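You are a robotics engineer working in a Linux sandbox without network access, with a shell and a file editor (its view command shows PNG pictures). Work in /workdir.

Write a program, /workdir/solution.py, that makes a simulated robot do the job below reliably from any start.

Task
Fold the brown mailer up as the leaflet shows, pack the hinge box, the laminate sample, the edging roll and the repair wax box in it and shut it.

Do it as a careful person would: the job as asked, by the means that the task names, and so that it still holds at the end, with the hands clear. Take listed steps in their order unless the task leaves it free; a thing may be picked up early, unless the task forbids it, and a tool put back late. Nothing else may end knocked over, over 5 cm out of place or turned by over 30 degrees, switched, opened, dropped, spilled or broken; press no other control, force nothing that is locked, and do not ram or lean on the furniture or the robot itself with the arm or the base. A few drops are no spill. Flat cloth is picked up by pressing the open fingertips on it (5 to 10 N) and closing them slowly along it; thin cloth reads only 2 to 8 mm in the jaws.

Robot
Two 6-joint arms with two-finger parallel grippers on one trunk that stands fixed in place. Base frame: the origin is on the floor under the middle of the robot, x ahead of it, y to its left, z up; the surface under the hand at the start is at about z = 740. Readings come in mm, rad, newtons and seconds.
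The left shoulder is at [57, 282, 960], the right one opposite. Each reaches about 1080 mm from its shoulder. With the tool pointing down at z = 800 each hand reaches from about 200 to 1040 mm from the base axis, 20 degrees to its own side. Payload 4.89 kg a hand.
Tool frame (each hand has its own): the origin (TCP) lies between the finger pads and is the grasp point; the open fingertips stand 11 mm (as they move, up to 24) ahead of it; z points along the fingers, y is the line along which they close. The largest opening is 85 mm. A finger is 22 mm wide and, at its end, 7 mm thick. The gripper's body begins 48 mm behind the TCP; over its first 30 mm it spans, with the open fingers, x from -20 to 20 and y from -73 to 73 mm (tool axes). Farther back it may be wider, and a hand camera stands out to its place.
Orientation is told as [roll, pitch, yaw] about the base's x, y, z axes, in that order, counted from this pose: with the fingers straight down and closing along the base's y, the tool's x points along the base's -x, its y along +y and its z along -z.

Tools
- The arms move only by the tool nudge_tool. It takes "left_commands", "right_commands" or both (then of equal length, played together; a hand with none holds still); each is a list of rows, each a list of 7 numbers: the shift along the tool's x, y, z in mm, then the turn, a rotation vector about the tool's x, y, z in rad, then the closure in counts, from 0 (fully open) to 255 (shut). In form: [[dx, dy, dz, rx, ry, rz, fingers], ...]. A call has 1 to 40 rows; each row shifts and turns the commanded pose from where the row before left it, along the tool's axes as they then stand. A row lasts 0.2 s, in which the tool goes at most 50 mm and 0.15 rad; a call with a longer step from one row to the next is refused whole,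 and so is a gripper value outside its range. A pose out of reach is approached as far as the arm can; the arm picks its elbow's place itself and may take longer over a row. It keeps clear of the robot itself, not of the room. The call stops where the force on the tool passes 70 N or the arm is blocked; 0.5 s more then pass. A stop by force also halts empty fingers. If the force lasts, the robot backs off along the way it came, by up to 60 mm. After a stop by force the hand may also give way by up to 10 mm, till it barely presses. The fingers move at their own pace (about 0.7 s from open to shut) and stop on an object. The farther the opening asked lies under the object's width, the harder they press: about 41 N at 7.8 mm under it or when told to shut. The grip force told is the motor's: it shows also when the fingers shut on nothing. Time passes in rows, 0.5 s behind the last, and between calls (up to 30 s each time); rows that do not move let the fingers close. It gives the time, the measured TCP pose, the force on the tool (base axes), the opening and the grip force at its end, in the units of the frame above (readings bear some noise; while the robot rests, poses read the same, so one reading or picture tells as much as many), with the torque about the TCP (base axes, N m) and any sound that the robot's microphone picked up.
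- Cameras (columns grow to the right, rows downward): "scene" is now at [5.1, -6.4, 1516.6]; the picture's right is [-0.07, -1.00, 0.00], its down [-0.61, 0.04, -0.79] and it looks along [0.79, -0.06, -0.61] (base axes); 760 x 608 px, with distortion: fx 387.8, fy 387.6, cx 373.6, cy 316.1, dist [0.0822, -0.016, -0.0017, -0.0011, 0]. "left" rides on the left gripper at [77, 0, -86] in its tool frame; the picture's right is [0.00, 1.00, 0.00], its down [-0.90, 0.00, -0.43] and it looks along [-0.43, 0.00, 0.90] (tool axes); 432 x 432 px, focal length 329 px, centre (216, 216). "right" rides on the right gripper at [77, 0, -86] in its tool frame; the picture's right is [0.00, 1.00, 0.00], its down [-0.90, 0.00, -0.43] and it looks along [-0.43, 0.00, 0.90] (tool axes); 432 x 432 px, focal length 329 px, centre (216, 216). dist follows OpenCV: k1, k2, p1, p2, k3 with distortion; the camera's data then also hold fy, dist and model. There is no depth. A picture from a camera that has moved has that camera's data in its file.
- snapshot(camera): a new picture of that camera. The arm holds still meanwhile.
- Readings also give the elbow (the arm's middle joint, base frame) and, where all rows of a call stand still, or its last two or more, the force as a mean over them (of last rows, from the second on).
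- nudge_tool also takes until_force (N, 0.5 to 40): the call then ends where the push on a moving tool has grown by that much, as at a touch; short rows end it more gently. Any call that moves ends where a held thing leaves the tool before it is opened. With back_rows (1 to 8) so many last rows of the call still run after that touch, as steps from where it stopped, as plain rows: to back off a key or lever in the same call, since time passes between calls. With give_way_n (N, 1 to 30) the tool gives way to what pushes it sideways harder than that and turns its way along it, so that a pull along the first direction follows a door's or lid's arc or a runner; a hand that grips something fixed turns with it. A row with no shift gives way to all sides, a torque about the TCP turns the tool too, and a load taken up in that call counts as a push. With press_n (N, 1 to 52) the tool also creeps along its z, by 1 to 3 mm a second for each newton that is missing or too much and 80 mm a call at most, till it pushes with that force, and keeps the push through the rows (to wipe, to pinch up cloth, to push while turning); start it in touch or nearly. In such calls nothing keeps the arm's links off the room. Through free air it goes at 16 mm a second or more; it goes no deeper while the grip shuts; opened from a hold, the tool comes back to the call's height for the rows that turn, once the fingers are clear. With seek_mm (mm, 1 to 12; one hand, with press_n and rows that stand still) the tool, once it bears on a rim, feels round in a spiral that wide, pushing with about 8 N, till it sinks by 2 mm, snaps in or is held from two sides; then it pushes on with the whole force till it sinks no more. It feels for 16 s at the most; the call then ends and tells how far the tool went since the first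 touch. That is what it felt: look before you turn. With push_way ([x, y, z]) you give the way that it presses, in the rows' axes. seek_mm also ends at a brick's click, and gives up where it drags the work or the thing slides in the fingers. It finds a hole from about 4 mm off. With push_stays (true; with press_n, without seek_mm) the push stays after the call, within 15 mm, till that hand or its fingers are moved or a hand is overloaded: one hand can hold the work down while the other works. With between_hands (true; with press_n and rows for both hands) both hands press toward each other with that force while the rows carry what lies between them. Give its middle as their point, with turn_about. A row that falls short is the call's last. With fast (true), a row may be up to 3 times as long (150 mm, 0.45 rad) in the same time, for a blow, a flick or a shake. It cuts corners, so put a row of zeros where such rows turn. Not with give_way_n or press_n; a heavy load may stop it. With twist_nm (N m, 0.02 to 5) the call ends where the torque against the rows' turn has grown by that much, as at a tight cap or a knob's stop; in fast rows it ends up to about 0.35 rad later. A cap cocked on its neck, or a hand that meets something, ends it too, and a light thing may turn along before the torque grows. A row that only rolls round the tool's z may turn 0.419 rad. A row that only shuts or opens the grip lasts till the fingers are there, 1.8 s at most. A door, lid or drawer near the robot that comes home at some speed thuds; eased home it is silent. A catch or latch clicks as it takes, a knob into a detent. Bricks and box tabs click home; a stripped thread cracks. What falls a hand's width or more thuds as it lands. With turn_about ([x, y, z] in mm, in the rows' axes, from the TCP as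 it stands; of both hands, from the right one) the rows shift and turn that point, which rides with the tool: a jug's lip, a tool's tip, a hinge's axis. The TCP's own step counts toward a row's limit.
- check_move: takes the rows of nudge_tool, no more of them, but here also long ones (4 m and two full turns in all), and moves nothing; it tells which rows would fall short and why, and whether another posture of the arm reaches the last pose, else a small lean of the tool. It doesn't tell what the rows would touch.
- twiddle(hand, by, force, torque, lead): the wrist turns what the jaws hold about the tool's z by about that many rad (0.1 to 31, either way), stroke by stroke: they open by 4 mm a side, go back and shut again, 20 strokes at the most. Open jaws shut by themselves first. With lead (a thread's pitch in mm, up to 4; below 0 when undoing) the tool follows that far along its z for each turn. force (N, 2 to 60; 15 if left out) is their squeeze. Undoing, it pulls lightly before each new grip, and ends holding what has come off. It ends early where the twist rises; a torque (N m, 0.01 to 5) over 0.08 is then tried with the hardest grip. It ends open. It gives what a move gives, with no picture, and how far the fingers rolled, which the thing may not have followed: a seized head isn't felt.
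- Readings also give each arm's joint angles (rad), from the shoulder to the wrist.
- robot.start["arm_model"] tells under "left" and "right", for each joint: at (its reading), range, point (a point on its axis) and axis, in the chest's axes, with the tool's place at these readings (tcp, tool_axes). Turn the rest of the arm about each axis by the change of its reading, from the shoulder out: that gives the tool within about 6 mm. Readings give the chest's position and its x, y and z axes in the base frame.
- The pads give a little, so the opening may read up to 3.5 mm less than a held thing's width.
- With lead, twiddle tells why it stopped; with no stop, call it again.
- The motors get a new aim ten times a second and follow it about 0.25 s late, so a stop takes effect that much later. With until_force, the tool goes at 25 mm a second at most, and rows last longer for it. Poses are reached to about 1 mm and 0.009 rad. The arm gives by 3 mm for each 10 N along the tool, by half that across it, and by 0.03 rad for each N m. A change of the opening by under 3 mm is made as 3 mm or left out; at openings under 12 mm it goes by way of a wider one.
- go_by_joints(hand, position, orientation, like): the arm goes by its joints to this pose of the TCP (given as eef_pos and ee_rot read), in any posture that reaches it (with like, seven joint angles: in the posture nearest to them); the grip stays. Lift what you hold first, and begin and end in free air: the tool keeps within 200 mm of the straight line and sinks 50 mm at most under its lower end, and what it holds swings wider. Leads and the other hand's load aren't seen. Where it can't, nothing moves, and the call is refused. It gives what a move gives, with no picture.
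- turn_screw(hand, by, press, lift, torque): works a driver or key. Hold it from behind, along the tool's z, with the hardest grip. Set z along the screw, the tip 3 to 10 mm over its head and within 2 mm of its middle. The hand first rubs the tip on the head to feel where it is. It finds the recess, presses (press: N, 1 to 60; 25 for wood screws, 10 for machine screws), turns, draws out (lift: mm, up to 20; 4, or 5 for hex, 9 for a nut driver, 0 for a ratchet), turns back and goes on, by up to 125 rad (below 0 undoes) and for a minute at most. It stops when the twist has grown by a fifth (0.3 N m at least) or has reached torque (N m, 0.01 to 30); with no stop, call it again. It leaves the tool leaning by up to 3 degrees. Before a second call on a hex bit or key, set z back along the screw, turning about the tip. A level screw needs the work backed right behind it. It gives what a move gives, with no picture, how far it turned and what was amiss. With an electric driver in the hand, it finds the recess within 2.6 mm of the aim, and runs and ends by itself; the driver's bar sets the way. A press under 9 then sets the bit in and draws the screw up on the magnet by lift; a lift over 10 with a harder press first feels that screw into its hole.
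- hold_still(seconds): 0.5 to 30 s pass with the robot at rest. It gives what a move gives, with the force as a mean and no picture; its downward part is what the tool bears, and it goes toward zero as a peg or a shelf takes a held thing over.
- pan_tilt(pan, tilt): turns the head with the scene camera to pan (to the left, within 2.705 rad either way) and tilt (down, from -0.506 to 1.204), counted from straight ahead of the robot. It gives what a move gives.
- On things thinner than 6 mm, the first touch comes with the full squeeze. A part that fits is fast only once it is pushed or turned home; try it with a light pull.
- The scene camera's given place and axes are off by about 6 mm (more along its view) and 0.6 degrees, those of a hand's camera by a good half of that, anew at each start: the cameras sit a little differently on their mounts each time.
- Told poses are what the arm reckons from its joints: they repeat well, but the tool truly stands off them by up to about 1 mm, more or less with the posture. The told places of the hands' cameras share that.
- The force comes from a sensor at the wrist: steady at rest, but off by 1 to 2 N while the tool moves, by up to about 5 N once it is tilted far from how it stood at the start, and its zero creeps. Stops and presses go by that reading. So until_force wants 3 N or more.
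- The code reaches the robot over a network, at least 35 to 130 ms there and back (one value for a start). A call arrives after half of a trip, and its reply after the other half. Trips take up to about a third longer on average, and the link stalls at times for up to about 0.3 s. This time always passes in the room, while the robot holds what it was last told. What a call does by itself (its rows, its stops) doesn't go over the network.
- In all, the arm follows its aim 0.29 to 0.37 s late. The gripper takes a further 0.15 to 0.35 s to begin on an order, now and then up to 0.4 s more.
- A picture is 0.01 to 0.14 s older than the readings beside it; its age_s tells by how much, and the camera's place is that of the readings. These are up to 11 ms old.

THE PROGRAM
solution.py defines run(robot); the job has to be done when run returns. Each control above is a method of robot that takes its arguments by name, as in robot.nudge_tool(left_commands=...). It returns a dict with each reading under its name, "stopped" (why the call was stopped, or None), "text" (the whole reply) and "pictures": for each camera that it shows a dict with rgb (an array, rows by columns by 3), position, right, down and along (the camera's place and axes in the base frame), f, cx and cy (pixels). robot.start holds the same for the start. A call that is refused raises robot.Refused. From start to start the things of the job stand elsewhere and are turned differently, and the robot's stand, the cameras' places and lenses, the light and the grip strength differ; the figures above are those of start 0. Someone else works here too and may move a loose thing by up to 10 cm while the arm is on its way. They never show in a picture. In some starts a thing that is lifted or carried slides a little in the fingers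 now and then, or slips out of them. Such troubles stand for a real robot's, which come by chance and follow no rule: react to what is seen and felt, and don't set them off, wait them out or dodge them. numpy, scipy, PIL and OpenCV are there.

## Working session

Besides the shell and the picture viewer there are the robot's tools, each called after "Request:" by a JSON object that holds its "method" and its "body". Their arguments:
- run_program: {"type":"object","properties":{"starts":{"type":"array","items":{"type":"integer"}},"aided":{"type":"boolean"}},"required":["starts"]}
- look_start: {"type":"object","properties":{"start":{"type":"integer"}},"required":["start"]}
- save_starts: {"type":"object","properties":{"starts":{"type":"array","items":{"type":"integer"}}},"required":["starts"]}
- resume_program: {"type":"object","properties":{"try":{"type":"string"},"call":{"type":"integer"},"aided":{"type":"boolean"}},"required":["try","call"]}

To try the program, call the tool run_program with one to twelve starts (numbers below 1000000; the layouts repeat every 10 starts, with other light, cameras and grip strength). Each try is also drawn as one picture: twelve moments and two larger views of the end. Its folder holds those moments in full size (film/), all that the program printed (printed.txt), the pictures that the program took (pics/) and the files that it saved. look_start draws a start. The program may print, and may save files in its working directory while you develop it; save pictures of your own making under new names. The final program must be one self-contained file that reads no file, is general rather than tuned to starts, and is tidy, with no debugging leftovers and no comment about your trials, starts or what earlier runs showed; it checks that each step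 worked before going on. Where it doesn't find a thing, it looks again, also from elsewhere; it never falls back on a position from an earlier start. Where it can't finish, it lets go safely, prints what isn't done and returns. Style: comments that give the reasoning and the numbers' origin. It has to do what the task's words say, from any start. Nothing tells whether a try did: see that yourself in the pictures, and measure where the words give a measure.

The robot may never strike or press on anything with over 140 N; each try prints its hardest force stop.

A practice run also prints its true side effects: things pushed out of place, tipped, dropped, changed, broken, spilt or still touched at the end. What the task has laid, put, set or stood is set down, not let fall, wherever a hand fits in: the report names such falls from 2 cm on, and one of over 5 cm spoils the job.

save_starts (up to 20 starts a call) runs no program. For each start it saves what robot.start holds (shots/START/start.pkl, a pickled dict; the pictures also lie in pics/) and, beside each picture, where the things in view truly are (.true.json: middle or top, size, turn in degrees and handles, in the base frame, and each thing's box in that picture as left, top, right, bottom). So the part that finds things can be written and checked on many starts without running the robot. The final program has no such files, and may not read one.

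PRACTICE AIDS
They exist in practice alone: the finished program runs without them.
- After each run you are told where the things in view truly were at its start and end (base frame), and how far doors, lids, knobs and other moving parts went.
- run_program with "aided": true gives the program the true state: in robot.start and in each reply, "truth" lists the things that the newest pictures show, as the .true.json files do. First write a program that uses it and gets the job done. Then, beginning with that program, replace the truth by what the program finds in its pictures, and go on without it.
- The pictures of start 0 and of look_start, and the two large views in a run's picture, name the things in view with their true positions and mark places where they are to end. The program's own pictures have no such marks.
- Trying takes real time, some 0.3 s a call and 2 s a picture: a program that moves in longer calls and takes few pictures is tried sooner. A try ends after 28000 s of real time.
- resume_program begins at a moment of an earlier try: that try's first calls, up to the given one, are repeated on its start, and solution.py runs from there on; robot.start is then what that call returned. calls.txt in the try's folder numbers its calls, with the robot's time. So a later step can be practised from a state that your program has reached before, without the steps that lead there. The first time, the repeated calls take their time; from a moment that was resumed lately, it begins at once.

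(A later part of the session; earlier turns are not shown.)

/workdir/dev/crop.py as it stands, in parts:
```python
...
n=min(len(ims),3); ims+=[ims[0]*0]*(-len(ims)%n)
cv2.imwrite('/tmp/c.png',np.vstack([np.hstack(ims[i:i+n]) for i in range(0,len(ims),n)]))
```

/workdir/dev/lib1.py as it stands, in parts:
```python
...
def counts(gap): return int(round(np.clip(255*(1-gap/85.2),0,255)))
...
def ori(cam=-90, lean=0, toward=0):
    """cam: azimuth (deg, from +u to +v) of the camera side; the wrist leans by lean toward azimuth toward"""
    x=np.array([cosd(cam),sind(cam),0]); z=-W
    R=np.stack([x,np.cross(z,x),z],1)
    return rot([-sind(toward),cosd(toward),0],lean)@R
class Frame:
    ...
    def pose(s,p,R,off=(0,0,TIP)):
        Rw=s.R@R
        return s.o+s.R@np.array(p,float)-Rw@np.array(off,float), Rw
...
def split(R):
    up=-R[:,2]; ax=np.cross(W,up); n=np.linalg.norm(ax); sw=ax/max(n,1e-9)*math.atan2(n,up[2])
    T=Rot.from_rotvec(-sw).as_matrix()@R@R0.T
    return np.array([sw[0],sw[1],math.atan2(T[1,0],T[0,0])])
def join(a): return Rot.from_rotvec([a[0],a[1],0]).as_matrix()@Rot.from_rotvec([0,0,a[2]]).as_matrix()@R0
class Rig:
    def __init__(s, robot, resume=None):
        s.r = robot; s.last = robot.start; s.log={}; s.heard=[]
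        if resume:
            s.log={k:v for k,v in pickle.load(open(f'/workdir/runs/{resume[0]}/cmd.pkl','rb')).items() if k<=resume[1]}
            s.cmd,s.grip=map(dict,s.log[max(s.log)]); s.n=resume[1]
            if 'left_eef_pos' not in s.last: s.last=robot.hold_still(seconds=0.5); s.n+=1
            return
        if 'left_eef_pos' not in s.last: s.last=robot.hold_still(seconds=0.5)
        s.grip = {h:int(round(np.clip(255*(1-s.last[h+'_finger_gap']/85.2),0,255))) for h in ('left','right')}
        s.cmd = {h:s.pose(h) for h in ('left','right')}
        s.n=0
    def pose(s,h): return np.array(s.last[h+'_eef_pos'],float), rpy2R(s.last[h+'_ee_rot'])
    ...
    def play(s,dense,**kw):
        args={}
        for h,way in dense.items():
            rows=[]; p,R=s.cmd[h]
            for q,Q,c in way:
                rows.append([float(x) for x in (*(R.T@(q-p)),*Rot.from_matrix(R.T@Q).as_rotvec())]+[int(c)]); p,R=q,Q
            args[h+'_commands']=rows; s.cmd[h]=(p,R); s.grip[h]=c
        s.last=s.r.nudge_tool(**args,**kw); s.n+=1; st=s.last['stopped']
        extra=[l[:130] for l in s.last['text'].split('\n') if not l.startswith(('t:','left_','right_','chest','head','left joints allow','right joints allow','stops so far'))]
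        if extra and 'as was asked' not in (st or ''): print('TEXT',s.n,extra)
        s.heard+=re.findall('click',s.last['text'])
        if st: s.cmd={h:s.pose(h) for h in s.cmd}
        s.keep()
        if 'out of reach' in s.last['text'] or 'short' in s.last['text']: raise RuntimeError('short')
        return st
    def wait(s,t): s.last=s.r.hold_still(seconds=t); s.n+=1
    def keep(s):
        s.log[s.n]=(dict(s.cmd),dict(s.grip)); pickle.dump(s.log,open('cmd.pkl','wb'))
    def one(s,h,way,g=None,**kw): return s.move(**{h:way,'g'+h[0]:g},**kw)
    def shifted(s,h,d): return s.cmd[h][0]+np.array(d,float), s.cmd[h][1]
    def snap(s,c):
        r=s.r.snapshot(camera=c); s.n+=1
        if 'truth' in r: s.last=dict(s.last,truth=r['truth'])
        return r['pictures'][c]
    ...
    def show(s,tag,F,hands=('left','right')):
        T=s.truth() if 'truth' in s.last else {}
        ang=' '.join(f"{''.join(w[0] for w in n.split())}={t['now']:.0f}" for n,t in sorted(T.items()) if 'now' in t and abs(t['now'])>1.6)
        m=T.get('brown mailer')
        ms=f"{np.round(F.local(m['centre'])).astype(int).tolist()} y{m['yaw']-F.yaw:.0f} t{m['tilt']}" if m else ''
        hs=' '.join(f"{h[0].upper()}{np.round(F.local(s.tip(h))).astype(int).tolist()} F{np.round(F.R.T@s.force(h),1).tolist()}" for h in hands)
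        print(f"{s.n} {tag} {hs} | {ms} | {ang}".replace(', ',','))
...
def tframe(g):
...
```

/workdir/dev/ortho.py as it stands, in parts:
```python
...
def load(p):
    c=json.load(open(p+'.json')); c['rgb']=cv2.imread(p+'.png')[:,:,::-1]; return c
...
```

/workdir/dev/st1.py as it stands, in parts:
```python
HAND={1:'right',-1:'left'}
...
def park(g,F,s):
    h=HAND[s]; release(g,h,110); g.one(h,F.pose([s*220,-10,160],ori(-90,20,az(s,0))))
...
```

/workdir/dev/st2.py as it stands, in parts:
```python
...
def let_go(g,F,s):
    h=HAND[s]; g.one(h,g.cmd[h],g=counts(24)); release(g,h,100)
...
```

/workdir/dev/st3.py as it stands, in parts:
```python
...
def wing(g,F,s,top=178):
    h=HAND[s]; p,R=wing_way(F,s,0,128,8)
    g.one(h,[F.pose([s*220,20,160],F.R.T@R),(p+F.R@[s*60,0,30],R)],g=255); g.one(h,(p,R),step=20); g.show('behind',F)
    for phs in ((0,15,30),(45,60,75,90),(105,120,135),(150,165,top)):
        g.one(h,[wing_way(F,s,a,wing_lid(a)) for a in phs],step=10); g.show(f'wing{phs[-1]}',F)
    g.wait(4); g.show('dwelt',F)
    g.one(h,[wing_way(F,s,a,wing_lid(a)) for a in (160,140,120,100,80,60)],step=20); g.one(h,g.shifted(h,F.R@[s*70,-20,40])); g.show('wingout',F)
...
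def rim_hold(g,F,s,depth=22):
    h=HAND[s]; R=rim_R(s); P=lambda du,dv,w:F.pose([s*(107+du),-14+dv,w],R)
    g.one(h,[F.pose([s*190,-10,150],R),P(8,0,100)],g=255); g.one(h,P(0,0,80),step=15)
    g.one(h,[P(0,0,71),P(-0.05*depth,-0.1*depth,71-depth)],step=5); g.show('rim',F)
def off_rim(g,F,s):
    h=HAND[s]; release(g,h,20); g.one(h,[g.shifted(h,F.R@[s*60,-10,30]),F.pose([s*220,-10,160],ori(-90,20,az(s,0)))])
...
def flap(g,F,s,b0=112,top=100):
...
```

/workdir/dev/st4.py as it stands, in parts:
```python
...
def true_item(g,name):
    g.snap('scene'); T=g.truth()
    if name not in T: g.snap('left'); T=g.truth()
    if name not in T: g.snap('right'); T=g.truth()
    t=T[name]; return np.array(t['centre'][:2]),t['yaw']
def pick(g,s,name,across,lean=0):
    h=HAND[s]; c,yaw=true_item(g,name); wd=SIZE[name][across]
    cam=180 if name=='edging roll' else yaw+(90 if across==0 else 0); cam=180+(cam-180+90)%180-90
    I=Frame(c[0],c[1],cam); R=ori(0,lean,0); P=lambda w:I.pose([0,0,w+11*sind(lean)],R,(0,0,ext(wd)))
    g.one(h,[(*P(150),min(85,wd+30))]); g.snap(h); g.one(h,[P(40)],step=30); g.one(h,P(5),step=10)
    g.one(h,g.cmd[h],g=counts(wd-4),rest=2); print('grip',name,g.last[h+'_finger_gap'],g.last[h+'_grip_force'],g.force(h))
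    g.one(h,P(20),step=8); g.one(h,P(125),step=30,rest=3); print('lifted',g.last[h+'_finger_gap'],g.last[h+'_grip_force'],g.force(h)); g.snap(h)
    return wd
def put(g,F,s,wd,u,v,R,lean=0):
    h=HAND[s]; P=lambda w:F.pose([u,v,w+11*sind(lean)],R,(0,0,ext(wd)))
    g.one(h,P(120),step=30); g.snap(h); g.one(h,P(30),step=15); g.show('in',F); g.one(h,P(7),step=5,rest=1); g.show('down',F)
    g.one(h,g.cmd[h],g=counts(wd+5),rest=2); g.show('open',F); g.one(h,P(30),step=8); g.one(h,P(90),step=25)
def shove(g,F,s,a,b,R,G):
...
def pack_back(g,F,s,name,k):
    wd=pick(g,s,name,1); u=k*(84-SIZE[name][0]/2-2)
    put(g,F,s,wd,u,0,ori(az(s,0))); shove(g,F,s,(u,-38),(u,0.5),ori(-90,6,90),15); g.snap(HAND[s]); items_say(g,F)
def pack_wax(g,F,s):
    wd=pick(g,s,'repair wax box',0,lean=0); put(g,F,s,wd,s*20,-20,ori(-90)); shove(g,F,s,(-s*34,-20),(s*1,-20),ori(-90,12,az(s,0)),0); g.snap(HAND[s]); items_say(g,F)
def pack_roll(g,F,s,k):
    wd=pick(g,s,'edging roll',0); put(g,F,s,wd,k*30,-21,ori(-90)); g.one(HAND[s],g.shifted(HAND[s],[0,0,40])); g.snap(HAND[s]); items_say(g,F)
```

```bash
cd /workdir && cat runs/036_start4/printed.txt | cut -c1-230 | head -34; ls runs/036_start4/film runs/036_start4/pics | grep -v json
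```

```text
[657.8   4.  740. ] -88.7
150 look  | [0,0,1] y-0 t0 | bw=89 fw=91 liw=100 low=90 lwt=79 l=-26 rfe=90 riw=97 row=90 rwt=83
[703.    4.1 740. ] -89.0
158 look  | [0,0,1] y-0 t0 | bw=89 fw=91 lwt=79 l=-26 rfe=90 riw=96 rlw=-3 row=90 rwt=83
161 rim L[-221,-57,161] F[0.3,0.5,-0.9] R[106,-13,66] F[-0.3,-0.2,10.9] | [0,0,1] y-0 t0 | bw=89 fw=91 lwt=79 l=-26 rfe=90 riw=96 rlw=-3 row=90 rwt=83
[703.    4.2 740. ] -89.0
162 look  | [0,0,1] y-0 t0 | bw=89 fw=91 low=90 lwt=79 l=-26 rfe=90 riw=96 rlw=-3 row=90 rwt=83
grip hinge box 44.4 18.9 [0.8 0.9 0.1]
lifted 44.4 19.2 [ 0.5  0.2 -1.8]
174 in L[-42,-1,29] F[-0.3,0.4,-0.9] R[106,-13,66] F[-0.4,-0.8,11.0] | [0,0,1] y-0 t0 | bw=89 fw=91 liw=100 low=90 lwt=79 l=-26 rfe=90 riw=96 rlw=-3 row=90 rwt=83
175 down L[-42,-2,6] F[-0.6,0.8,-1.1] R[106,-13,66] F[-0.4,-0.1,10.9] | [0,0,1] y-0 t0 | bw=89 fw=91 liw=100 low=90 lwt=79 l=-26 rfe=90 riw=96 rlw=-3 row=90 rwt=83
176 open L[-42,-2,5] F[-0.4,0.6,0.3] R[106,-13,66] F[-0.2,-0.1,10.9] | [0,0,1] y-0 t0 | bw=89 fw=91 liw=100 low=90 lwt=79 l=-26 rfe=90 riw=96 rlw=-3 row=90 rwt=83
180 by L[-42,-40,12] F[0.0,0.7,0.4] R[106,-13,66] F[-0.4,-0.4,11.2] | [0,0,1] y-0 t0 | bw=89 fw=91 liw=100 low=90 lwt=79 l=-26 rfe=90 riw=96 rlw=-3 row=90 rwt=83
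181 shoved L[-42,-1,13] F[-0.3,0.4,-0.3] R[106,-13,66] F[-0.5,-0.3,11.0] | [0,0,1] y-0 t0 | bw=89 fw=91 liw=100 low=90 lwt=79 l=-26 rfe=90 riw=96 rlw=-3 row=90 rwt=83
{'hinge box': ([-41.0, 34.0, 12.0], 180, 0), 'laminate sample': ([336.0, 88.0, 9.0], 5, 0), 'repair wax box': ([-266.0, 232.0, 8.0], -100, 0)}
grip repair wax box 69.3 14.3 [0.7 0.2 1.4]
lifted 69.3 14.1 [ 0.7  0.4 -0.8]
TEXT 196 ['stopped in row 6 (left hand): the force on the tool passed its limit at 86 N (the readings are from after the stop); the commanded']
197 in L[-21,-11,70] F[-8.7,4.9,17.8] R[108,-14,67] F[9.7,-4.7,15.3] | [26,-79,1] y33 t0 | bw=91 fw=90 llw=6 lwt=85 l=34 rfe=90 riw=96 rlw=-33 row=90 rwt=83 tf=-103
TEXT 198 ['stopped in row 9 (left hand): the force on the tool passed its limit at 73 N (the readings are from after the stop); the commanded']
199 down L[-19,-9,69] F[-6.5,1.9,11.0] R[108,-14,67] F[8.7,-1.5,15.2] | [26,-79,1] y33 t0 | bw=91 fw=90 llw=6 lwt=85 l=33 rfe=90 riw=96 rlw=-32 row=90 rwt=83 tf=-104
200 open L[-19,-10,68] F[-7.5,1.0,10.1] R[108,-14,67] F[8.4,-2.1,15.5] | [26,-79,1] y33 t0 | bw=91 fw=90 llw=6 lwt=85 l=33 rfe=90 riw=96 rlw=-32 row=90 rwt=83 tf=-104
TEXT 203 ['stopped in row 4 (left hand): the force on the tool passed its limit at 84 N (the readings are from after the stop); the commanded']
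TEXT 205 ['stopped in row 7 (left hand): the force on the tool passed its limit at 78 N (the readings are from after the stop); the commanded']
206 by L[22,-7,75] F[-2.1,0.1,8.3] R[110,-13,68] F[12.6,-0.9,17.8] | [36,-78,1] y31 t0 | bw=91 fw=90 llw=6 lwt=86 l=30 rfe=90 riw=96 rlw=-50 row=90 rwt=84 tf=-95
TEXT 207 ['stopped in row 10 (left hand): the force on the tool passed its limit at 78 N (the readings are from after the stop); the commande']
208 shoved L[13,-6,66] F[2.9,3.3,8.0] R[108,-14,68] F[4.4,-2.8,16.9] | [34,-81,1] y32 t0 | bw=91 fw=90 llw=6 lwt=86 l=31 rfe=90 riw=96 rlw=-50 row=90 rwt=84 tf=-121
TEXT 209 ['stopped in row 3 (left hand): the force on the tool passed its limit at 91 N (the readings are from after the stop); the commanded']
{'hinge box': ([-23.0, -76.0, 12.0], -148, 0), 'laminate sample': ([336.0, 88.0, 9.0], 5, 0), 'repair wax box': ([-20.0, 0.0, 17.0], -164, 90)}
[618.9 -28.7 740. ] -56.4
213 look  | [0,0,1] y0 t0 | bw=91 fw=90 llw=6 lwt=86 l=32 rfe=90 riw=96 rlw=-50 row=90 rwt=84 tf=-124
TEXT 214 ['heard: thud, thud, thud']
216 rim L[-103,-12,54] F[-0.6,0.4,-0.7] R[100,18,59] F[-0.4,-1.0,-0.6] | [-204,237,-739] y-9 t0 | 
[703. 272. 740.] -65.0
runs/036_start4/film:
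00_306s.png
01_307s.png
02_324s.png
03_324s.png
04_342s.png
05_354s.png
06_374s.png
07_392s.png
08_392s.png
09_403s.png
10_425s.png
11_425s.png

runs/036_start4/pics:
196_scene.png
204_scene.png
208_scene.png
209_scene.png
211_left.png
217_left.png
219_left.png
230_left.png
231_scene.png
232_scene.png
234_left.png
240_left.png
242_left.png
259_left.png
260_scene.png
261_scene.png
268_scene.png
269_scene.png
271_right.png
277_right.png
```

```bash
cd /workdir && sed -n 180,190p runs/036_start4/calls.txt && python3 - <<'E'
import cv2,numpy as np
ims=[cv2.imread(f'runs/036_start4/pics/{n}.png') for n in ('211_left','217_left','219_left','230_left','234_left','271_right')]
cv2.imwrite('/tmp/c.png',np.vstack([np.hstack(ims[:3]),np.hstack(ims[3:])]))
s=open('dev/st4.py').read()
s=s.replace("def pick(g,s,name,across,lean=0):","def side(g,F,s,R=None):\n    h=HAND[s]; g.one(h,(F.pose([s*270,-20,125],ori())[0],g.cmd[h][1] if R is None else R),step=30)\ndef pick(g,F,s,name,across,lean=0):")
s=s.replace("    g.one(h,[(*P(150),min(85,wd+30))])","    side(g,F,s); g.one(h,[(*P(150),min(85,wd+30))])").replace("g.snap(h)\n    return wd","g.snap(h); side(g,F,s)\n    return wd").replace("pick(g,s,","pick(g,F,s,")
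open('dev/st4.py','w').write(s)
E
cat > dev/run.py <<'E'
def look(g):
    g.snap('scene'); F=tframe(g); print(F.o.round(1),round(F.yaw,1)); g.show('look',F,()); return F
def run(robot):
    g=Rig(robot,('036_start4',184)); F=look(g)
    pack_wax(g,F,-1); F=look(g)
    rim_hold(g,F,-1,10); off_rim(g,F,1); F=look(g)
    pack_back(g,F,1,'laminate sample',1); pack_roll(g,F,1,1); F=look(g)
    rim_hold(g,F,-1); F=look(g); wing(g,F,1); F=look(g); rim_hold(g,F,1); off_rim(g,F,-1); F=look(g); wing(g,F,-1); F=look(g); flap(g,F,-1,b0=100); look(g)
E
./mk
```

```text
180 350.3 s nudge_tool
181 352.5 s nudge_tool
182 353.9 s nudge_tool
183 353.9 s snapshot
184 354.0 s snapshot
185 354.1 s snapshot
186 357.1 s nudge_tool
187 357.1 s snapshot
188 358.6 s nudge_tool
189 360.0 s nudge_tool
190 362.4 s nudge_tool
```

View /tmp/c.png

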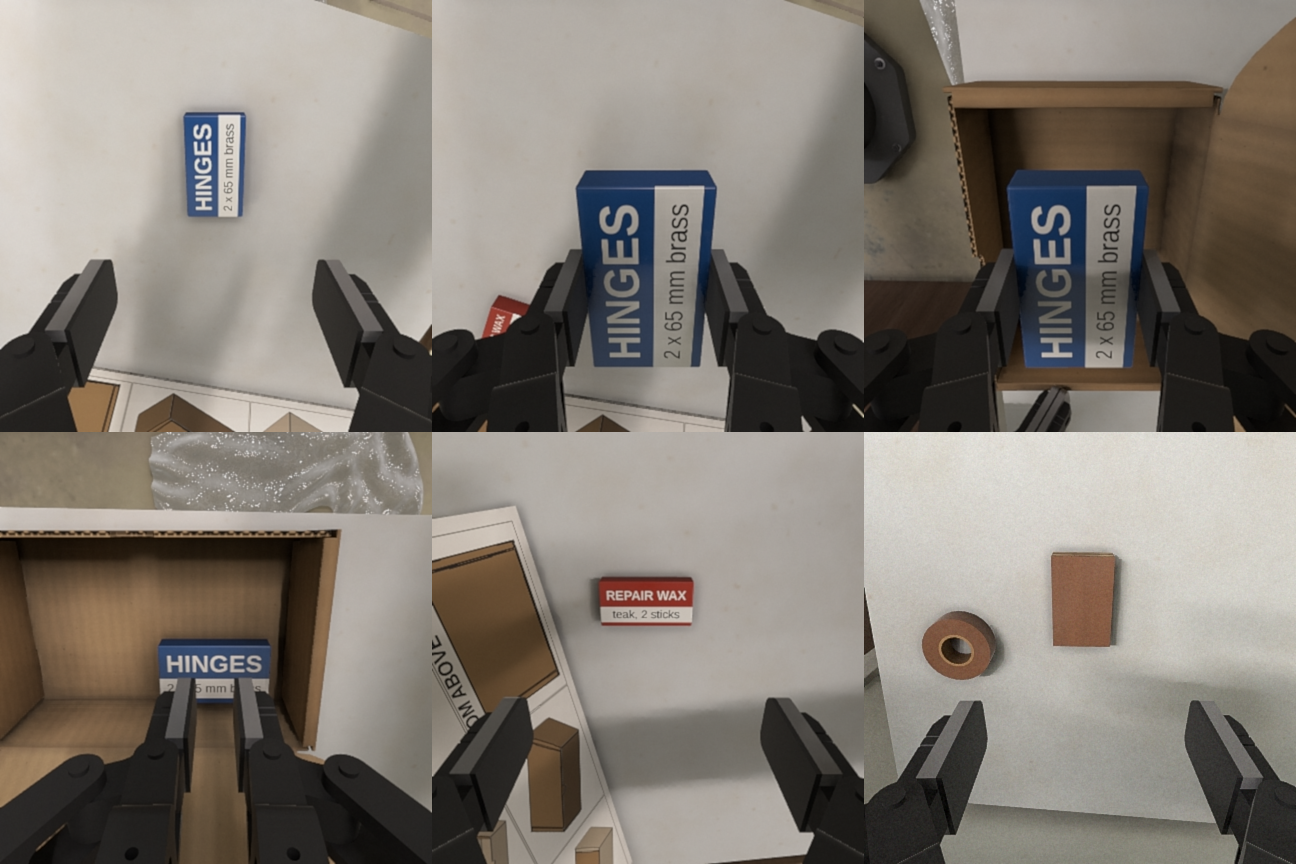

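Request:
{"method": "resume_program", "body": {"try": "036_start4", "call": 184, "aided": true}}

```text
start 4: the program crashed; ended at 434 s after 60 calls; force stops 0; side effects: none; picture: runs/037_start4/film.png
truly, at the start (base frame, mm): brown mailer middle [745.0, 28.0, 741.0], turned -101.0 degrees; hinge box middle [750.0, 361.0, 749.0], turned -165.0 degrees; brown mailer inside top [749.0, 28.0, 743.0], turned -101.0 degrees; laminate sample middle [797.0, -330.0, 749.0], turned -84.0 degrees; edging roll middle [701.0, -380.0, 749.0], turned 41.0 degrees; repair wax box middle [930.0, 274.0, 748.0], turned 171.0 degrees; brown mailer left front ear middle [678.0, 173.0, 741.0], turned to -0.0 degrees (shut 90.0, open 0.0); brown mailer left wall top middle [778.0, 195.0, 741.0], turned to 0.0 degrees (shut 90.0, open 0.0); brown mailer left outer wall middle [771.0, 161.0, 741.0], turned to 0.0 degrees (shut 90.0, open 0.0); brown mailer left inner wall middle [784.0, 229.0, 741.0], turned to 0.0 degrees (shut 90.0, open 0.0); brown mailer front wall middle [652.0, 47.0, 741.0], turned to 0.0 degrees (shut 90.0, open 0.0); brown mailer right inner wall middle [706.0, -172.0, 741.0], turned to 0.0 degrees (shut 90.0, open 0.0); brown mailer right wall top middle [713.0, -138.0, 741.0], turned to 0.0 degrees (shut 90.0, open 0.0); brown mailer left back ear middle [862.0, 137.0, 741.0], turned to 0.0 degrees (shut 90.0, open 0.0); brown mailer right outer wall middle [719.0, -104.0, 741.0], turned to 0.0 degrees (shut 90.0, open 0.0); brown mailer right back ear middle [813.0, -116.0, 741.0], turned to 0.0 degrees (shut 90.0, open 0.0)
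truly, at the end (base frame, mm): brown mailer middle [704.0, 5.0, 741.0], turned -89.0 degrees; hinge box middle [750.0, 360.0, 749.0], turned -166.0 degrees; brown mailer inside top [708.0, 5.0, 743.0], turned -89.0 degrees; laminate sample middle [741.0, -41.0, 752.0], turned 91.0 degrees; brown mailer right wall top middle [706.0, -96.0, 805.0], turned to 83.0 degrees (shut 90.0, open 0.0); brown mailer lid middle [797.0, 6.0, 860.0], turned to -25.8 degrees (shut 90.0, open 0.0); brown mailer right lid wing middle [801.0, -109.0, 861.0], turned to -2.8 degrees (shut 90.0, open 0.0); brown mailer right inner wall middle [706.0, -92.0, 774.0], turned to 96.3 degrees (shut 90.0, open 0.0); brown mailer right outer wall middle [706.0, -99.0, 773.0], turned to 89.6 degrees (shut 90.0, open 0.0); brown mailer right front ear middle [671.0, -96.0, 771.0], turned to 89.6 degrees (shut 90.0, open 0.0); brown mailer back wall middle [769.0, 6.0, 773.0], turned to 89.3 degrees (shut 90.0, open 0.0); brown mailer front wall middle [640.0, 3.0, 773.0], turned to 90.6 degrees (shut 90.0, open 0.0); brown mailer tuck flap middle [837.0, 7.0, 941.0], turned to -0.0 degrees (shut 90.0, open 0.0); brown mailer left wall top middle [702.0, 105.0, 805.0], turned to 79.0 degrees (shut 90.0, open 0.0); brown mailer left inner wall middle [702.0, 101.0, 775.0], turned to 100.2 degrees (shut 90.0, open 0.0); brown mailer left lid wing middle [794.0, 122.0, 862.0], turned to 1.3 degrees (shut 90.0, open 0.0)
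truly, parts that move: brown mailer left front ear turns from 90 (shut) to 0 (open) degrees: -0 at the start, -0 to -0 on the way, -0 at the end; brown mailer left wall top turns from 90 (shut) to 0 (open) degrees: 0 at the start, 0 to 79 on the way, 79 at the end; brown mailer left outer wall turns from 90 (shut) to 0 (open) degrees: 0 at the start, 0 to 89.7 on the way, 89.7 at the end; brown mailer left inner wall turns from 90 (shut) to 0 (open) degrees: 0 at the start, 0 to 100.2 on the way, 100.2 at the end; brown mailer front wall turns from 90 (shut) to 0 (open) degrees: 0 at the start, 0 to 91.1 on the way, 90.6 at the end; brown mailer right inner wall turns from 90 (shut) to 0 (open) degrees: 0 at the start, 0 to 97.3 on the way, 96.3 at the end; brown mailer right wall top turns from 90 (shut) to 0 (open) degrees: 0 at the start, 0 to 83.2 on the way, 83 at the end; brown mailer left back ear turns from 90 (shut) to 0 (open) degrees: 0 at the start, 0 to 0 on the way, 0 at the end
w=91 low=90 lwt=79 l=-26 rfe=90 riw=96 rlw=-3 row=90 rwt=83
{'hinge box': ([-355.0, 53.0, 9.0], -77, 0), 'laminate sample': ([336.0, 88.0, 9.0], 5, 0), 'repair wax box': ([-266.0, 232.0, 8.0], -100, 0)}
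[702.9   4.3 740. ] -88.8
210 look  | [0,0,1] y-0 t0 | bw=89 fw=91 liw=100 lwt=79 l=-26 rfe=90 riw=96 rlw=-3 row=90 rwt=83
213 rim L[-297,-18,65] F[-1.2,0.5,0.4] R[106,-14,66] F[-1.3,-1.1,3.0] | [0,0,1] y-0 t0 | bw=89 fw=91 liw=100 low=90 lwt=79 l=-26 rfe=90 riw=96 rlw=-3 row=90 rwt=83
[703.    4.7 740. ] -88.9
217 look  | [0,0,1] y-0 t0 | liw=100 low=90 lwt=79 l=-26 rfe=90 riw=96 rlw=-3 row=90 rwt=83
grip laminate sample 44.8 18.0 [-0.2  0.2  0.3]
lifted 44.8 18.3 [ 0.8  0.5 -0.8]
231 in L[-296,-19,65] F[-1.0,0.5,0.0] R[47,2,32] F[0.7,-0.0,-0.2] | [0,0,1] y-0 t0 | bw=89 fw=91 liw=100 low=90 lwt=79 l=-26 riw=96 rlw=-3 row=90 rwt=83
232 down L[-296,-19,65] F[-1.2,0.5,0.1] R[47,2,9] F[-0.2,0.1,1.3] | [0,0,1] y-0 t0 | bw=89 fw=91 liw=100 low=90 lwt=79 l=-26 riw=96 rlw=-3 row=90 rwt=83
233 open L[-296,-19,65] F[-1.2,0.7,0.2] R[47,2,9] F[-0.2,0.1,-0.2] | [0,0,1] y-0 t0 | bw=89 fw=91 liw=100 low=90 lwt=79 l=-26 riw=96 rlw=-3 row=90 rwt=83
237 by L[-296,-19,65] F[-1.1,0.5,0.1] R[47,-36,16] F[0.3,0.5,0.3] | [0,0,1] y-0 t0 | bw=89 fw=91 liw=100 low=90 lwt=79 l=-26 riw=96 rlw=-3 row=90 rwt=83
238 shoved L[-296,-19,65] F[-1.0,0.3,0.3] R[46,3,16] F[0.3,-0.1,-0.6] | [0,1,1] y-0 t0 | bw=89 fw=91 liw=100 low=90 lwt=79 l=-26 riw=96 rlw=-3 row=90 rwt=83
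{'hinge box': ([-354.0, 54.0, 9.0], -77, 0), 'laminate sample': ([46.0, 37.0, 12.0], 180, 0), 'repair wax box': ([-265.0, 232.0, 8.0], -100, 0)}
Traceback (most recent call last):
  File "solution.py", line 374, in run
    pack_back(g,F,1,'laminate sample',1); pack_roll(g,F,1,1); F=look(g)
                                          ~~~~~~~~~^^^^^^^^^
  File "solution.py", line 367, in pack_roll
    wd=pick(g,F,s,'edging roll',0); put(g,F,s,wd,k*30,-21,ori(-90)); g.one(HAND[s],g.shifted(HAND[s],[0,0,40])); g.snap(HAND[s]); items_say(g,F)
  File "solution.py", line 343, in pick
    h=HAND[s]; c,yaw=true_item(g,name); wd=SIZE[name][across]
                     ~~~~~~~~~^^^^^^^^
  File "solution.py", line 339, in true_item
    t=T[name]; return np.array(t['centre'][:2]),t['yaw']
      ~^^^^^^
KeyError: 'edging roll'
```

```bash
cd /workdir && cat runs/037_start4/printed.txt | cut -c1-230 | head -14; diff <(head -184 runs/036_start4/calls.txt) <(head -184 runs/037_start4/calls.txt) | head -20; sed -n 146,166p runs/036_start4/calls.txt; python3 - <<'E'
import pickle,numpy as np,sys
sys.path.insert(0,'dev')
from lib1 import *
for r in ('033','036'):
  L=pickle.load(open(f'runs/{r}_start4/cmd.pkl','rb'))
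  for k in list(range(147,156))+[182,183,184]:
    if k in L: print(r,k,{h:(p.round(0).tolist(),np.degrees(split(R)).round(0).tolist()) for h,(p,R) in L[k][0].items()},L[k][1])
E
```

```text
[703.    4.1 740. ] -89.0
185 look  | [0,0,1] y-0 t0 | bw=89 fw=91 liw=100 lwt=79 l=-26 rfe=90 riw=96 rlw=-3 row=90 rwt=83
grip repair wax box 66.1 0.1 [0.6 0.4 0.2]
lifted 66.1 0.0 [ 0.9  0.5 -0.3]
199 in L[-290,67,26] F[-0.4,0.4,0.7] R[106,-14,67] F[-0.3,-1.5,2.4] | [0,0,1] y-0 t0 | bw=89 fw=91 low=90 lwt=79 l=-26 rfe=90 riw=96 rlw=-3 row=90 rwt=83
200 down L[-290,66,4] F[-0.5,0.3,0.3] R[106,-14,67] F[-0.6,-1.0,2.1] | [0,0,1] y-0 t0 | bw=89 fw=91 low=90 lwt=79 l=-26 rfe=90 riw=96 rlw=-3 row=90 rwt=83
201 open L[-290,66,4] F[-0.4,0.5,0.2] R[106,-14,67] F[-0.5,-1.1,2.3] | [0,0,1] y-0 t0 | bw=89 fw=91 low=90 lwt=79 l=-26 rfe=90 riw=96 rlw=-3 row=90 rwt=83
205 by L[-288,121,16] F[-0.5,0.1,-0.2] R[106,-14,67] F[-0.3,-1.4,2.6] | [0,0,1] y-0 t0 | bw=89 fw=91 liw=100 lwt=79 l=-26 rfe=90 riw=96 rlw=-3 row=90 rwt=83
206 shoved L[-290,86,15] F[-0.5,0.7,-0.2] R[106,-14,67] F[-0.3,-1.4,2.6] | [0,0,1] y-0 t0 | bw=89 fw=91 low=90 lwt=79 l=-26 rfe=90 riw=96 rlw=-3 row=90 rwt=83
{'hinge box': ([-355.0, 53.0, 9.0], -77, 0), 'laminate sample': ([336.0, 88.0, 9.0], 5, 0), 'repair wax box': ([-266.0, 232.0, 8.0], -100, 0)}
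[702.9   4.3 740. ] -88.8
210 look  | [0,0,1] y-0 t0 | bw=89 fw=91 liw=100 lwt=79 l=-26 rfe=90 riw=96 rlw=-3 row=90 rwt=83
213 rim L[-297,-18,65] F[-1.2,0.5,0.4] R[106,-14,66] F[-1.3,-1.1,3.0] | [0,0,1] y-0 t0 | bw=89 fw=91 liw=100 low=90 lwt=79 l=-26 rfe=90 riw=96 rlw=-3 row=90 rwt=83
[703.    4.7 740. ] -88.9
172,184c172,184
< 172 337.9 s nudge_tool
< 173 337.9 s snapshot
< 174 339.7 s nudge_tool
< 175 341.6 s nudge_tool
< 176 343.0 s nudge_tool
< 177 344.2 s nudge_tool
< 178 345.4 s nudge_tool
< 179 349.0 s nudge_tool
< 180 350.3 s nudge_tool
< 181 352.5 s nudge_tool
< 182 353.9 s nudge_tool
< 183 353.9 s snapshot
< 184 354.0 s snapshot
---
> 172 335.7 s nudge_tool
> 173 335.7 s snapshot
> 174 337.6 s nudge_tool
> 175 339.4 s nudge_tool
> 176 341.4 s nudge_tool
146 302.9 s nudge_tool
147 304.2 s nudge_tool
148 306.4 s nudge_tool
149 307.4 s nudge_tool
150 307.4 s snapshot
151 308.7 s nudge_tool
152 309.9 s nudge_tool
153 311.6 s nudge_tool
154 312.9 s nudge_tool
155 315.5 s nudge_tool
156 316.4 s nudge_tool
157 317.6 s nudge_tool
158 317.6 s snapshot
159 321.7 s nudge_tool
160 322.7 s nudge_tool
161 324.3 s nudge_tool
162 324.3 s snapshot
163 324.4 s snapshot
164 325.8 s nudge_tool
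165 325.9 s snapshot
166 327.3 s nudge_tool
033 147 {'left': ([665.0, 31.0, 751.0], [-15.0, -2.0, 31.0]), 'right': ([650.0, -96.0, 781.0], [0.0, -0.0, 1.0])} {'left': 255, 'right': 237}
033 148 {'left': ([665.0, 31.0, 751.0], [-15.0, -2.0, 31.0]), 'right': ([650.0, -96.0, 767.0], [0.0, -0.0, 1.0])} {'left': 255, 'right': 237}
033 149 {'left': ([665.0, 31.0, 751.0], [-15.0, -2.0, 31.0]), 'right': ([652.0, -96.0, 777.0], [0.0, -0.0, 1.0])} {'left': 255, 'right': 237}
033 150 {'left': ([667.0, 31.0, 772.0], [-15.0, -2.0, 31.0]), 'right': ([652.0, -96.0, 777.0], [0.0, -0.0, 1.0])} {'left': 255, 'right': 237}
033 151 {'left': ([667.0, 31.0, 877.0], [-15.0, -2.0, 31.0]), 'right': ([652.0, -96.0, 777.0], [0.0, -0.0, 1.0])} {'left': 255, 'right': 237}
033 152 {'left': ([643.0, 232.0, 923.0], [-20.0, -0.0, 1.0]), 'right': ([652.0, -96.0, 777.0], [0.0, -0.0, 1.0])} {'left': 255, 'right': 237}
033 153 {'left': ([643.0, 232.0, 923.0], [-20.0, -0.0, 1.0]), 'right': ([722.0, -96.0, 777.0], [0.0, -0.0, 1.0])} {'left': 255, 'right': 237}
033 154 {'left': ([643.0, 232.0, 923.0], [-20.0, -0.0, 1.0]), 'right': ([722.0, -96.0, 777.0], [0.0, -0.0, 1.0])} {'left': 255, 'right': 183}
033 155 {'left': ([643.0, 232.0, 923.0], [-20.0, -0.0, 1.0]), 'right': ([722.0, -96.0, 782.0], [0.0, -0.0, 1.0])} {'left': 255, 'right': 183}
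036 147 {'left': ([665.0, 31.0, 751.0], [-15.0, -2.0, 31.0]), 'right': ([650.0, -96.0, 781.0], [0.0, -0.0, 1.0])} {'left': 255, 'right': 237}
036 148 {'left': ([665.0, 31.0, 751.0], [-15.0, -2.0, 31.0]), 'right': ([650.0, -96.0, 767.0], [0.0, -0.0, 1.0])} {'left': 255, 'right': 237}
036 149 {'left': ([665.0, 31.0, 751.0], [-15.0, -2.0, 31.0]), 'right': ([652.0, -96.0, 777.0], [0.0, -0.0, 1.0])} {'left': 255, 'right': 237}
036 151 {'left': ([667.0, 31.0, 772.0], [-15.0, -2.0, 31.0]), 'right': ([652.0, -96.0, 777.0], [0.0, -0.0, 1.0])} {'left': 255, 'right': 237}
036 152 {'left': ([667.0, 31.0, 877.0], [-15.0, -2.0, 31.0]), 'right': ([652.0, -96.0, 777.0], [0.0, -0.0, 1.0])} {'left': 255, 'right': 237}
036 153 {'left': ([643.0, 232.0, 923.0], [-20.0, -0.0, 1.0]), 'right': ([652.0, -96.0, 777.0], [0.0, -0.0, 1.0])} {'left': 255, 'right': 237}
036 154 {'left': ([643.0, 232.0, 923.0], [-20.0, -0.0, 1.0]), 'right': ([696.0, -96.0, 777.0], [0.0, -0.0, 1.0])} {'left': 255, 'right': 237}
036 155 {'left': ([643.0, 232.0, 923.0], [-20.0, -0.0, 1.0]), 'right': ([696.0, -96.0, 777.0], [0.0, -0.0, 1.0])} {'left': 255, 'right': 183}
036 182 {'left': ([705.0, 46.0, 884.0], [-0.0, 6.0, 1.0]), 'right': ([678.0, -108.0, 821.0], [14.0, -29.0, 91.0])} {'left': 210, 'right': 255}
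```

```bash
cd /workdir && python3 - <<'E'
s=open('dev/lib1.py').read()
s=s.replace("s.r = robot; s.last = robot.start; s.log={}; s.heard=[]","s.r = robot; s.last = robot.start; s.log={}; s.heard=[]; s.load={}")
s=s.replace("s.last=robot.hold_still(seconds=0.5); s.n+=1\n            return","s.last=robot.hold_still(seconds=0.5); s.n+=1\n            assert all(np.linalg.norm(s.pose(h)[0]-s.cmd[h][0])<28 for h in s.cmd),'replay diverged'\n            return")
s=s.replace("        s.keep()\n        if 'out of","        s.keep()\n        for h in list(s.load):\n            if s.last[h+'_grip_force']<5: print('SLIP',h,s.last[h+'_finger_gap'],s.last[h+'_grip_force'],s.pose(h)[0]); del s.load[h]; raise Slip()\n        if 'out of")
s=s.replace("class Rig:","class Slip(Exception): pass\nclass Rig:")
open('dev/lib1.py','w').write(s)
s=open('dev/st4.py').read()
s=s.replace("    g.one(h,P(20),step=8);","    g.load[h]=wd; g.one(h,P(20),step=8);").replace("    g.one(h,g.cmd[h],g=counts(wd+5)","    g.load={}; g.one(h,g.cmd[h],g=counts(wd+5)").replace("counts(wd-4)","counts(wd-6)")
s=s.replace("    if name not in T: g.snap('left')","    if name in g.seen and name not in T: return g.seen[name]\n    if name not in T: g.snap('left')")
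s+='''def retry(f,*a):
    for k in range(3):
        try: return f(*a)
        except Slip: h=HAND[a[2]]; a[0].one(h,a[0].shifted(h,[0,0,60]))
'''
open('dev/st4.py','w').write(s)
E
cat > dev/run.py <<'E'
def look(g):
    g.snap('scene'); F=tframe(g); print(F.o.round(1),round(F.yaw,1)); g.show('look',F,()); return F
def run(robot):
    g=Rig(robot,('033_start4',149)); F=look(g); park(g,F,-1); g.seen={'edging roll':(np.array([701,-380]),0)}
    g.one('right',g.shifted('right',[45,0,0]),step=15); let_go(g,F,1); F=look(g); rim_hold(g,F,1,10); F=look(g)
    retry(pack_back,g,F,-1,'hinge box',-1); retry(pack_wax,g,F,-1); F=look(g)
    rim_hold(g,F,-1,10); off_rim(g,F,1); F=look(g)
    retry(pack_back,g,F,1,'laminate sample',1); retry(pack_roll,g,F,1,1); F=look(g)
    g.one('left',g.shifted('left',F.R@[0.5,-1.2,-12]),step=5); F=look(g); wing(g,F,1); F=look(g); rim_hold(g,F,1); off_rim(g,F,-1); F=look(g); wing(g,F,-1); F=look(g)
E
./mk
```

```text
(no output)
```

Request:
{"method": "resume_program", "body": {"try": "033_start4", "call": 149, "aided": true}}

```text
start 4: the program ran to its end; ended at 546 s after 163 calls; force stops 0; side effects: spares mailer right side is still touched; spares mailer right roll is still touched; picture: runs/038_start4/film.png
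truly, at the start (base frame, mm): brown mailer middle [745.0, 28.0, 741.0], turned -101.0 degrees; hinge box middle [750.0, 361.0, 749.0], turned -165.0 degrees; brown mailer inside top [749.0, 28.0, 743.0], turned -101.0 degrees; laminate sample middle [797.0, -330.0, 749.0], turned -84.0 degrees; edging roll middle [701.0, -380.0, 749.0], turned 41.0 degrees; repair wax box middle [930.0, 274.0, 748.0], turned 171.0 degrees; brown mailer left front ear middle [678.0, 173.0, 741.0], turned to -0.0 degrees (shut 90.0, open 0.0); brown mailer left wall top middle [778.0, 195.0, 741.0], turned to 0.0 degrees (shut 90.0, open 0.0); brown mailer left outer wall middle [771.0, 161.0, 741.0], turned to 0.0 degrees (shut 90.0, open 0.0); brown mailer left inner wall middle [784.0, 229.0, 741.0], turned to 0.0 degrees (shut 90.0, open 0.0); brown mailer front wall middle [652.0, 47.0, 741.0], turned to 0.0 degrees (shut 90.0, open 0.0); brown mailer right inner wall middle [706.0, -172.0, 741.0], turned to 0.0 degrees (shut 90.0, open 0.0); brown mailer right wall top middle [713.0, -138.0, 741.0], turned to 0.0 degrees (shut 90.0, open 0.0); brown mailer left back ear middle [862.0, 137.0, 741.0], turned to 0.0 degrees (shut 90.0, open 0.0); brown mailer right outer wall middle [719.0, -104.0, 741.0], turned to 0.0 degrees (shut 90.0, open 0.0); brown mailer right back ear middle [813.0, -116.0, 741.0], turned to 0.0 degrees (shut 90.0, open 0.0)
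truly, at the end (base frame, mm): brown mailer middle [721.0, 3.0, 742.0], turned -97.0 degrees; hinge box middle [759.0, 39.0, 753.0], turned 84.0 degrees; brown mailer inside top [725.0, 2.0, 744.0], turned -97.0 degrees; laminate sample middle [751.0, -50.0, 752.0], turned 83.0 degrees; edging roll middle [698.0, -26.0, 753.0], turned 35.0 degrees; repair wax box middle [705.0, 54.0, 753.0], turned 86.0 degrees; brown mailer right wall top middle [710.0, -97.0, 804.0], turned to 92.7 degrees (shut 90.0, open 0.0); brown mailer right lid wing middle [725.0, -89.0, 852.0], turned to 93.9 degrees (shut 90.0, open 0.0); brown mailer right outer wall middle [709.0, -100.0, 773.0], turned to 89.5 degrees (shut 90.0, open 0.0); brown mailer right inner wall middle [710.0, -93.0, 773.0], turned to 86.7 degrees (shut 90.0, open 0.0); brown mailer left lid wing middle [770.0, 113.0, 863.0], turned to 1.8 degrees (shut 90.0, open 0.0); brown mailer front wall middle [658.0, 10.0, 773.0], turned to 90.5 degrees (shut 90.0, open 0.0); brown mailer lid middle [757.0, -2.0, 862.0], turned to 24.8 degrees (shut 90.0, open 0.0); brown mailer back wall middle [785.0, -5.0, 774.0], turned to 90.7 degrees (shut 90.0, open 0.0); brown mailer left wall top middle [733.0, 102.0, 806.0], turned to 88.6 degrees (shut 90.0, open 0.0); brown mailer tuck flap middle [721.0, 2.0, 944.0], turned to -3.9 degrees (shut 90.0, open 0.0)
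truly, parts that move: brown mailer left front ear turns from 90 (shut) to 0 (open) degrees: -0 at the start, -0 to -0 on the way, -0 at the end; brown mailer left wall top turns from 90 (shut) to 0 (open) degrees: 0 at the start, 0 to 89.1 on the way, 88.6 at the end; brown mailer left outer wall turns from 90 (shut) to 0 (open) degrees: 0 at the start, 0 to 90.4 on the way, 89.6 at the end; brown mailer left inner wall turns from 90 (shut) to 0 (open) degrees: 0 at the start, 0 to 100.2 on the way, 90.6 at the end; brown mailer front wall turns from 90 (shut) to 0 (open) degrees: 0 at the start, 0 to 91.1 on the way, 90.5 at the end; brown mailer right inner wall turns from 90 (shut) to 0 (open) degrees: 0 at the start, 0 to 97.3 on the way, 86.7 at the end; brown mailer right wall top turns from 90 (shut) to 0 (open) degrees: 0 at the start, 0 to 92.7 on the way, 92.7 at the end; brown mailer left back ear turns from 90 (shut) to 0 (open) degrees: 0 at the start, 0 to 0 on the way, 0 at the end
-106,-13,65] F[-2.4,0.4,31.7] R[135,69,118] F[1.0,1.1,-2.5] | [0,0,2] y0 t0 | bw=91 fw=90 liw=100 low=90 lwt=79 riw=96 rlw=24 row=90 rwt=83
289 wing90 L[-106,-13,65] F[-1.7,1.0,31.8] R[101,36,133] F[1.9,0.2,-1.2] | [0,0,2] y0 t0 | fw=90 liw=100 low=90 lwt=80 l=-9 riw=96 rlw=86 row=90 rwt=83
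290 wing135 L[-106,-13,65] F[-0.8,0.2,31.9] R[68,50,134] F[1.9,-1.3,-1.2] | [0,0,2] y0 t0 | liw=100 low=90 lwt=80 l=-23 riw=96 rlw=133 row=90 rwt=83
291 wing178 L[-106,-13,65] F[-2.0,0.1,31.9] R[48,78,123] F[1.1,-2.8,-1.0] | [0,0,1] y0 t0 | bw=90 fw=90 liw=100 low=90 lwt=80 l=-32 rlw=163 rwt=83
292 dwelt L[-106,-13,65] F[-2.0,0.2,31.9] R[48,78,124] F[0.5,-2.4,-0.6] | [0,0,1] y0 t0 | bw=89 fw=90 liw=100 low=90 lwt=80 l=-32 rlw=162 rwt=83
294 wingout L[-106,-13,65] F[-2.7,0.5,31.4] R[193,26,165] F[-0.3,-0.4,-1.0] | [0,0,1] y0 t0 | bw=89 fw=90 liw=100 low=90 lwt=80 l=-26 rlw=94 row=90 rwt=83
[704.8   4.4 740. ] -89.3
295 look  | [0,0,1] y0 t0 | bw=89 fw=90 liw=100 low=90 lwt=80 l=-26 rlw=94 row=90 rwt=83
298 rim L[-106,-13,65] F[-1.4,1.9,30.4] R[106,-13,65] F[1.8,-2.7,35.4] | [0,0,1] y0 t0 | bw=89 fw=90 liw=100 low=90 lwt=80 riw=96 rlw=94 row=90 rwt=83
[704.8   4.4 740. ] -89.3
302 look  | [0,0,1] y0 t0 | bw=89 fw=90 low=90 lwt=80 l=-26 riw=96 rlw=94 row=90 rwt=83
304 behind L[-132,114,91] F[-0.3,1.4,-1.3] R[106,-13,65] F[1.0,-4.5,36.8] | [0,0,1] y0 t0 | bw=89 fw=90 liw=100 low=90 lwt=80 riw=96 rlw=94 row=90 rwt=83
305 wing30 L[-135,69,120] F[-0.9,3.1,-2.1] R[106,-13,65] F[1.7,-3.8,36.9] | [0,0,1] y0 t0 | fw=90 liw=100 llw=12 low=90 lwt=80 l=-5 riw=96 rlw=94 row=90 rwt=83
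306 wing90 L[-101,37,135] F[-1.8,2.8,-0.1] R[106,-13,65] F[1.6,-3.7,36.7] | [0,0,1] y0 t0 | fw=90 liw=100 llw=2 low=90 lwt=80 l=28 riw=96 rlw=94 row=90 rwt=83
307 wing135 L[-74,47,148] F[-26.1,-8.4,19.6] R[113,-11,65] F[19.4,-0.2,34.6] | [3,9,14] y-4 t7 | liw=97 low=90 lwt=82 l=37 riw=90 rlw=94 row=90 rwt=90
308 wing178 L[-62,76,150] F[-42.6,-10.3,39.8] R[115,-10,65] F[25.0,4.3,32.5] | [9,28,19] y-13 t10 | fw=90 liw=91 llw=4 low=90 lwt=89 l=45 riw=87 rlw=95 row=90 rwt=93
309 dwelt L[-60,78,148] F[-38.2,-1.3,34.8] R[116,-10,64] F[30.0,0.5,32.7] | [10,28,19] y-14 t10 | fw=90 liw=91 llw=14 low=90 lwt=88 l=51 riw=87 rlw=99 row=90 rwt=93
311 wingout L[-193,25,167] F[0.5,1.0,-2.1] R[104,-10,65] F[-3.6,6.4,34.4] | [2,16,3] y-8 t1 | bw=91 fw=90 llw=2 lwt=89 l=25 riw=87 rlw=94 row=90 rwt=93 tf=-4
[721.3   2.7 740. ] -96.8
312 look  | [0,0,2] y-0 t0 | bw=91 fw=90 llw=2 lwt=89 l=25 riw=87 rlw=94 row=90 rwt=93 tf=-4
```

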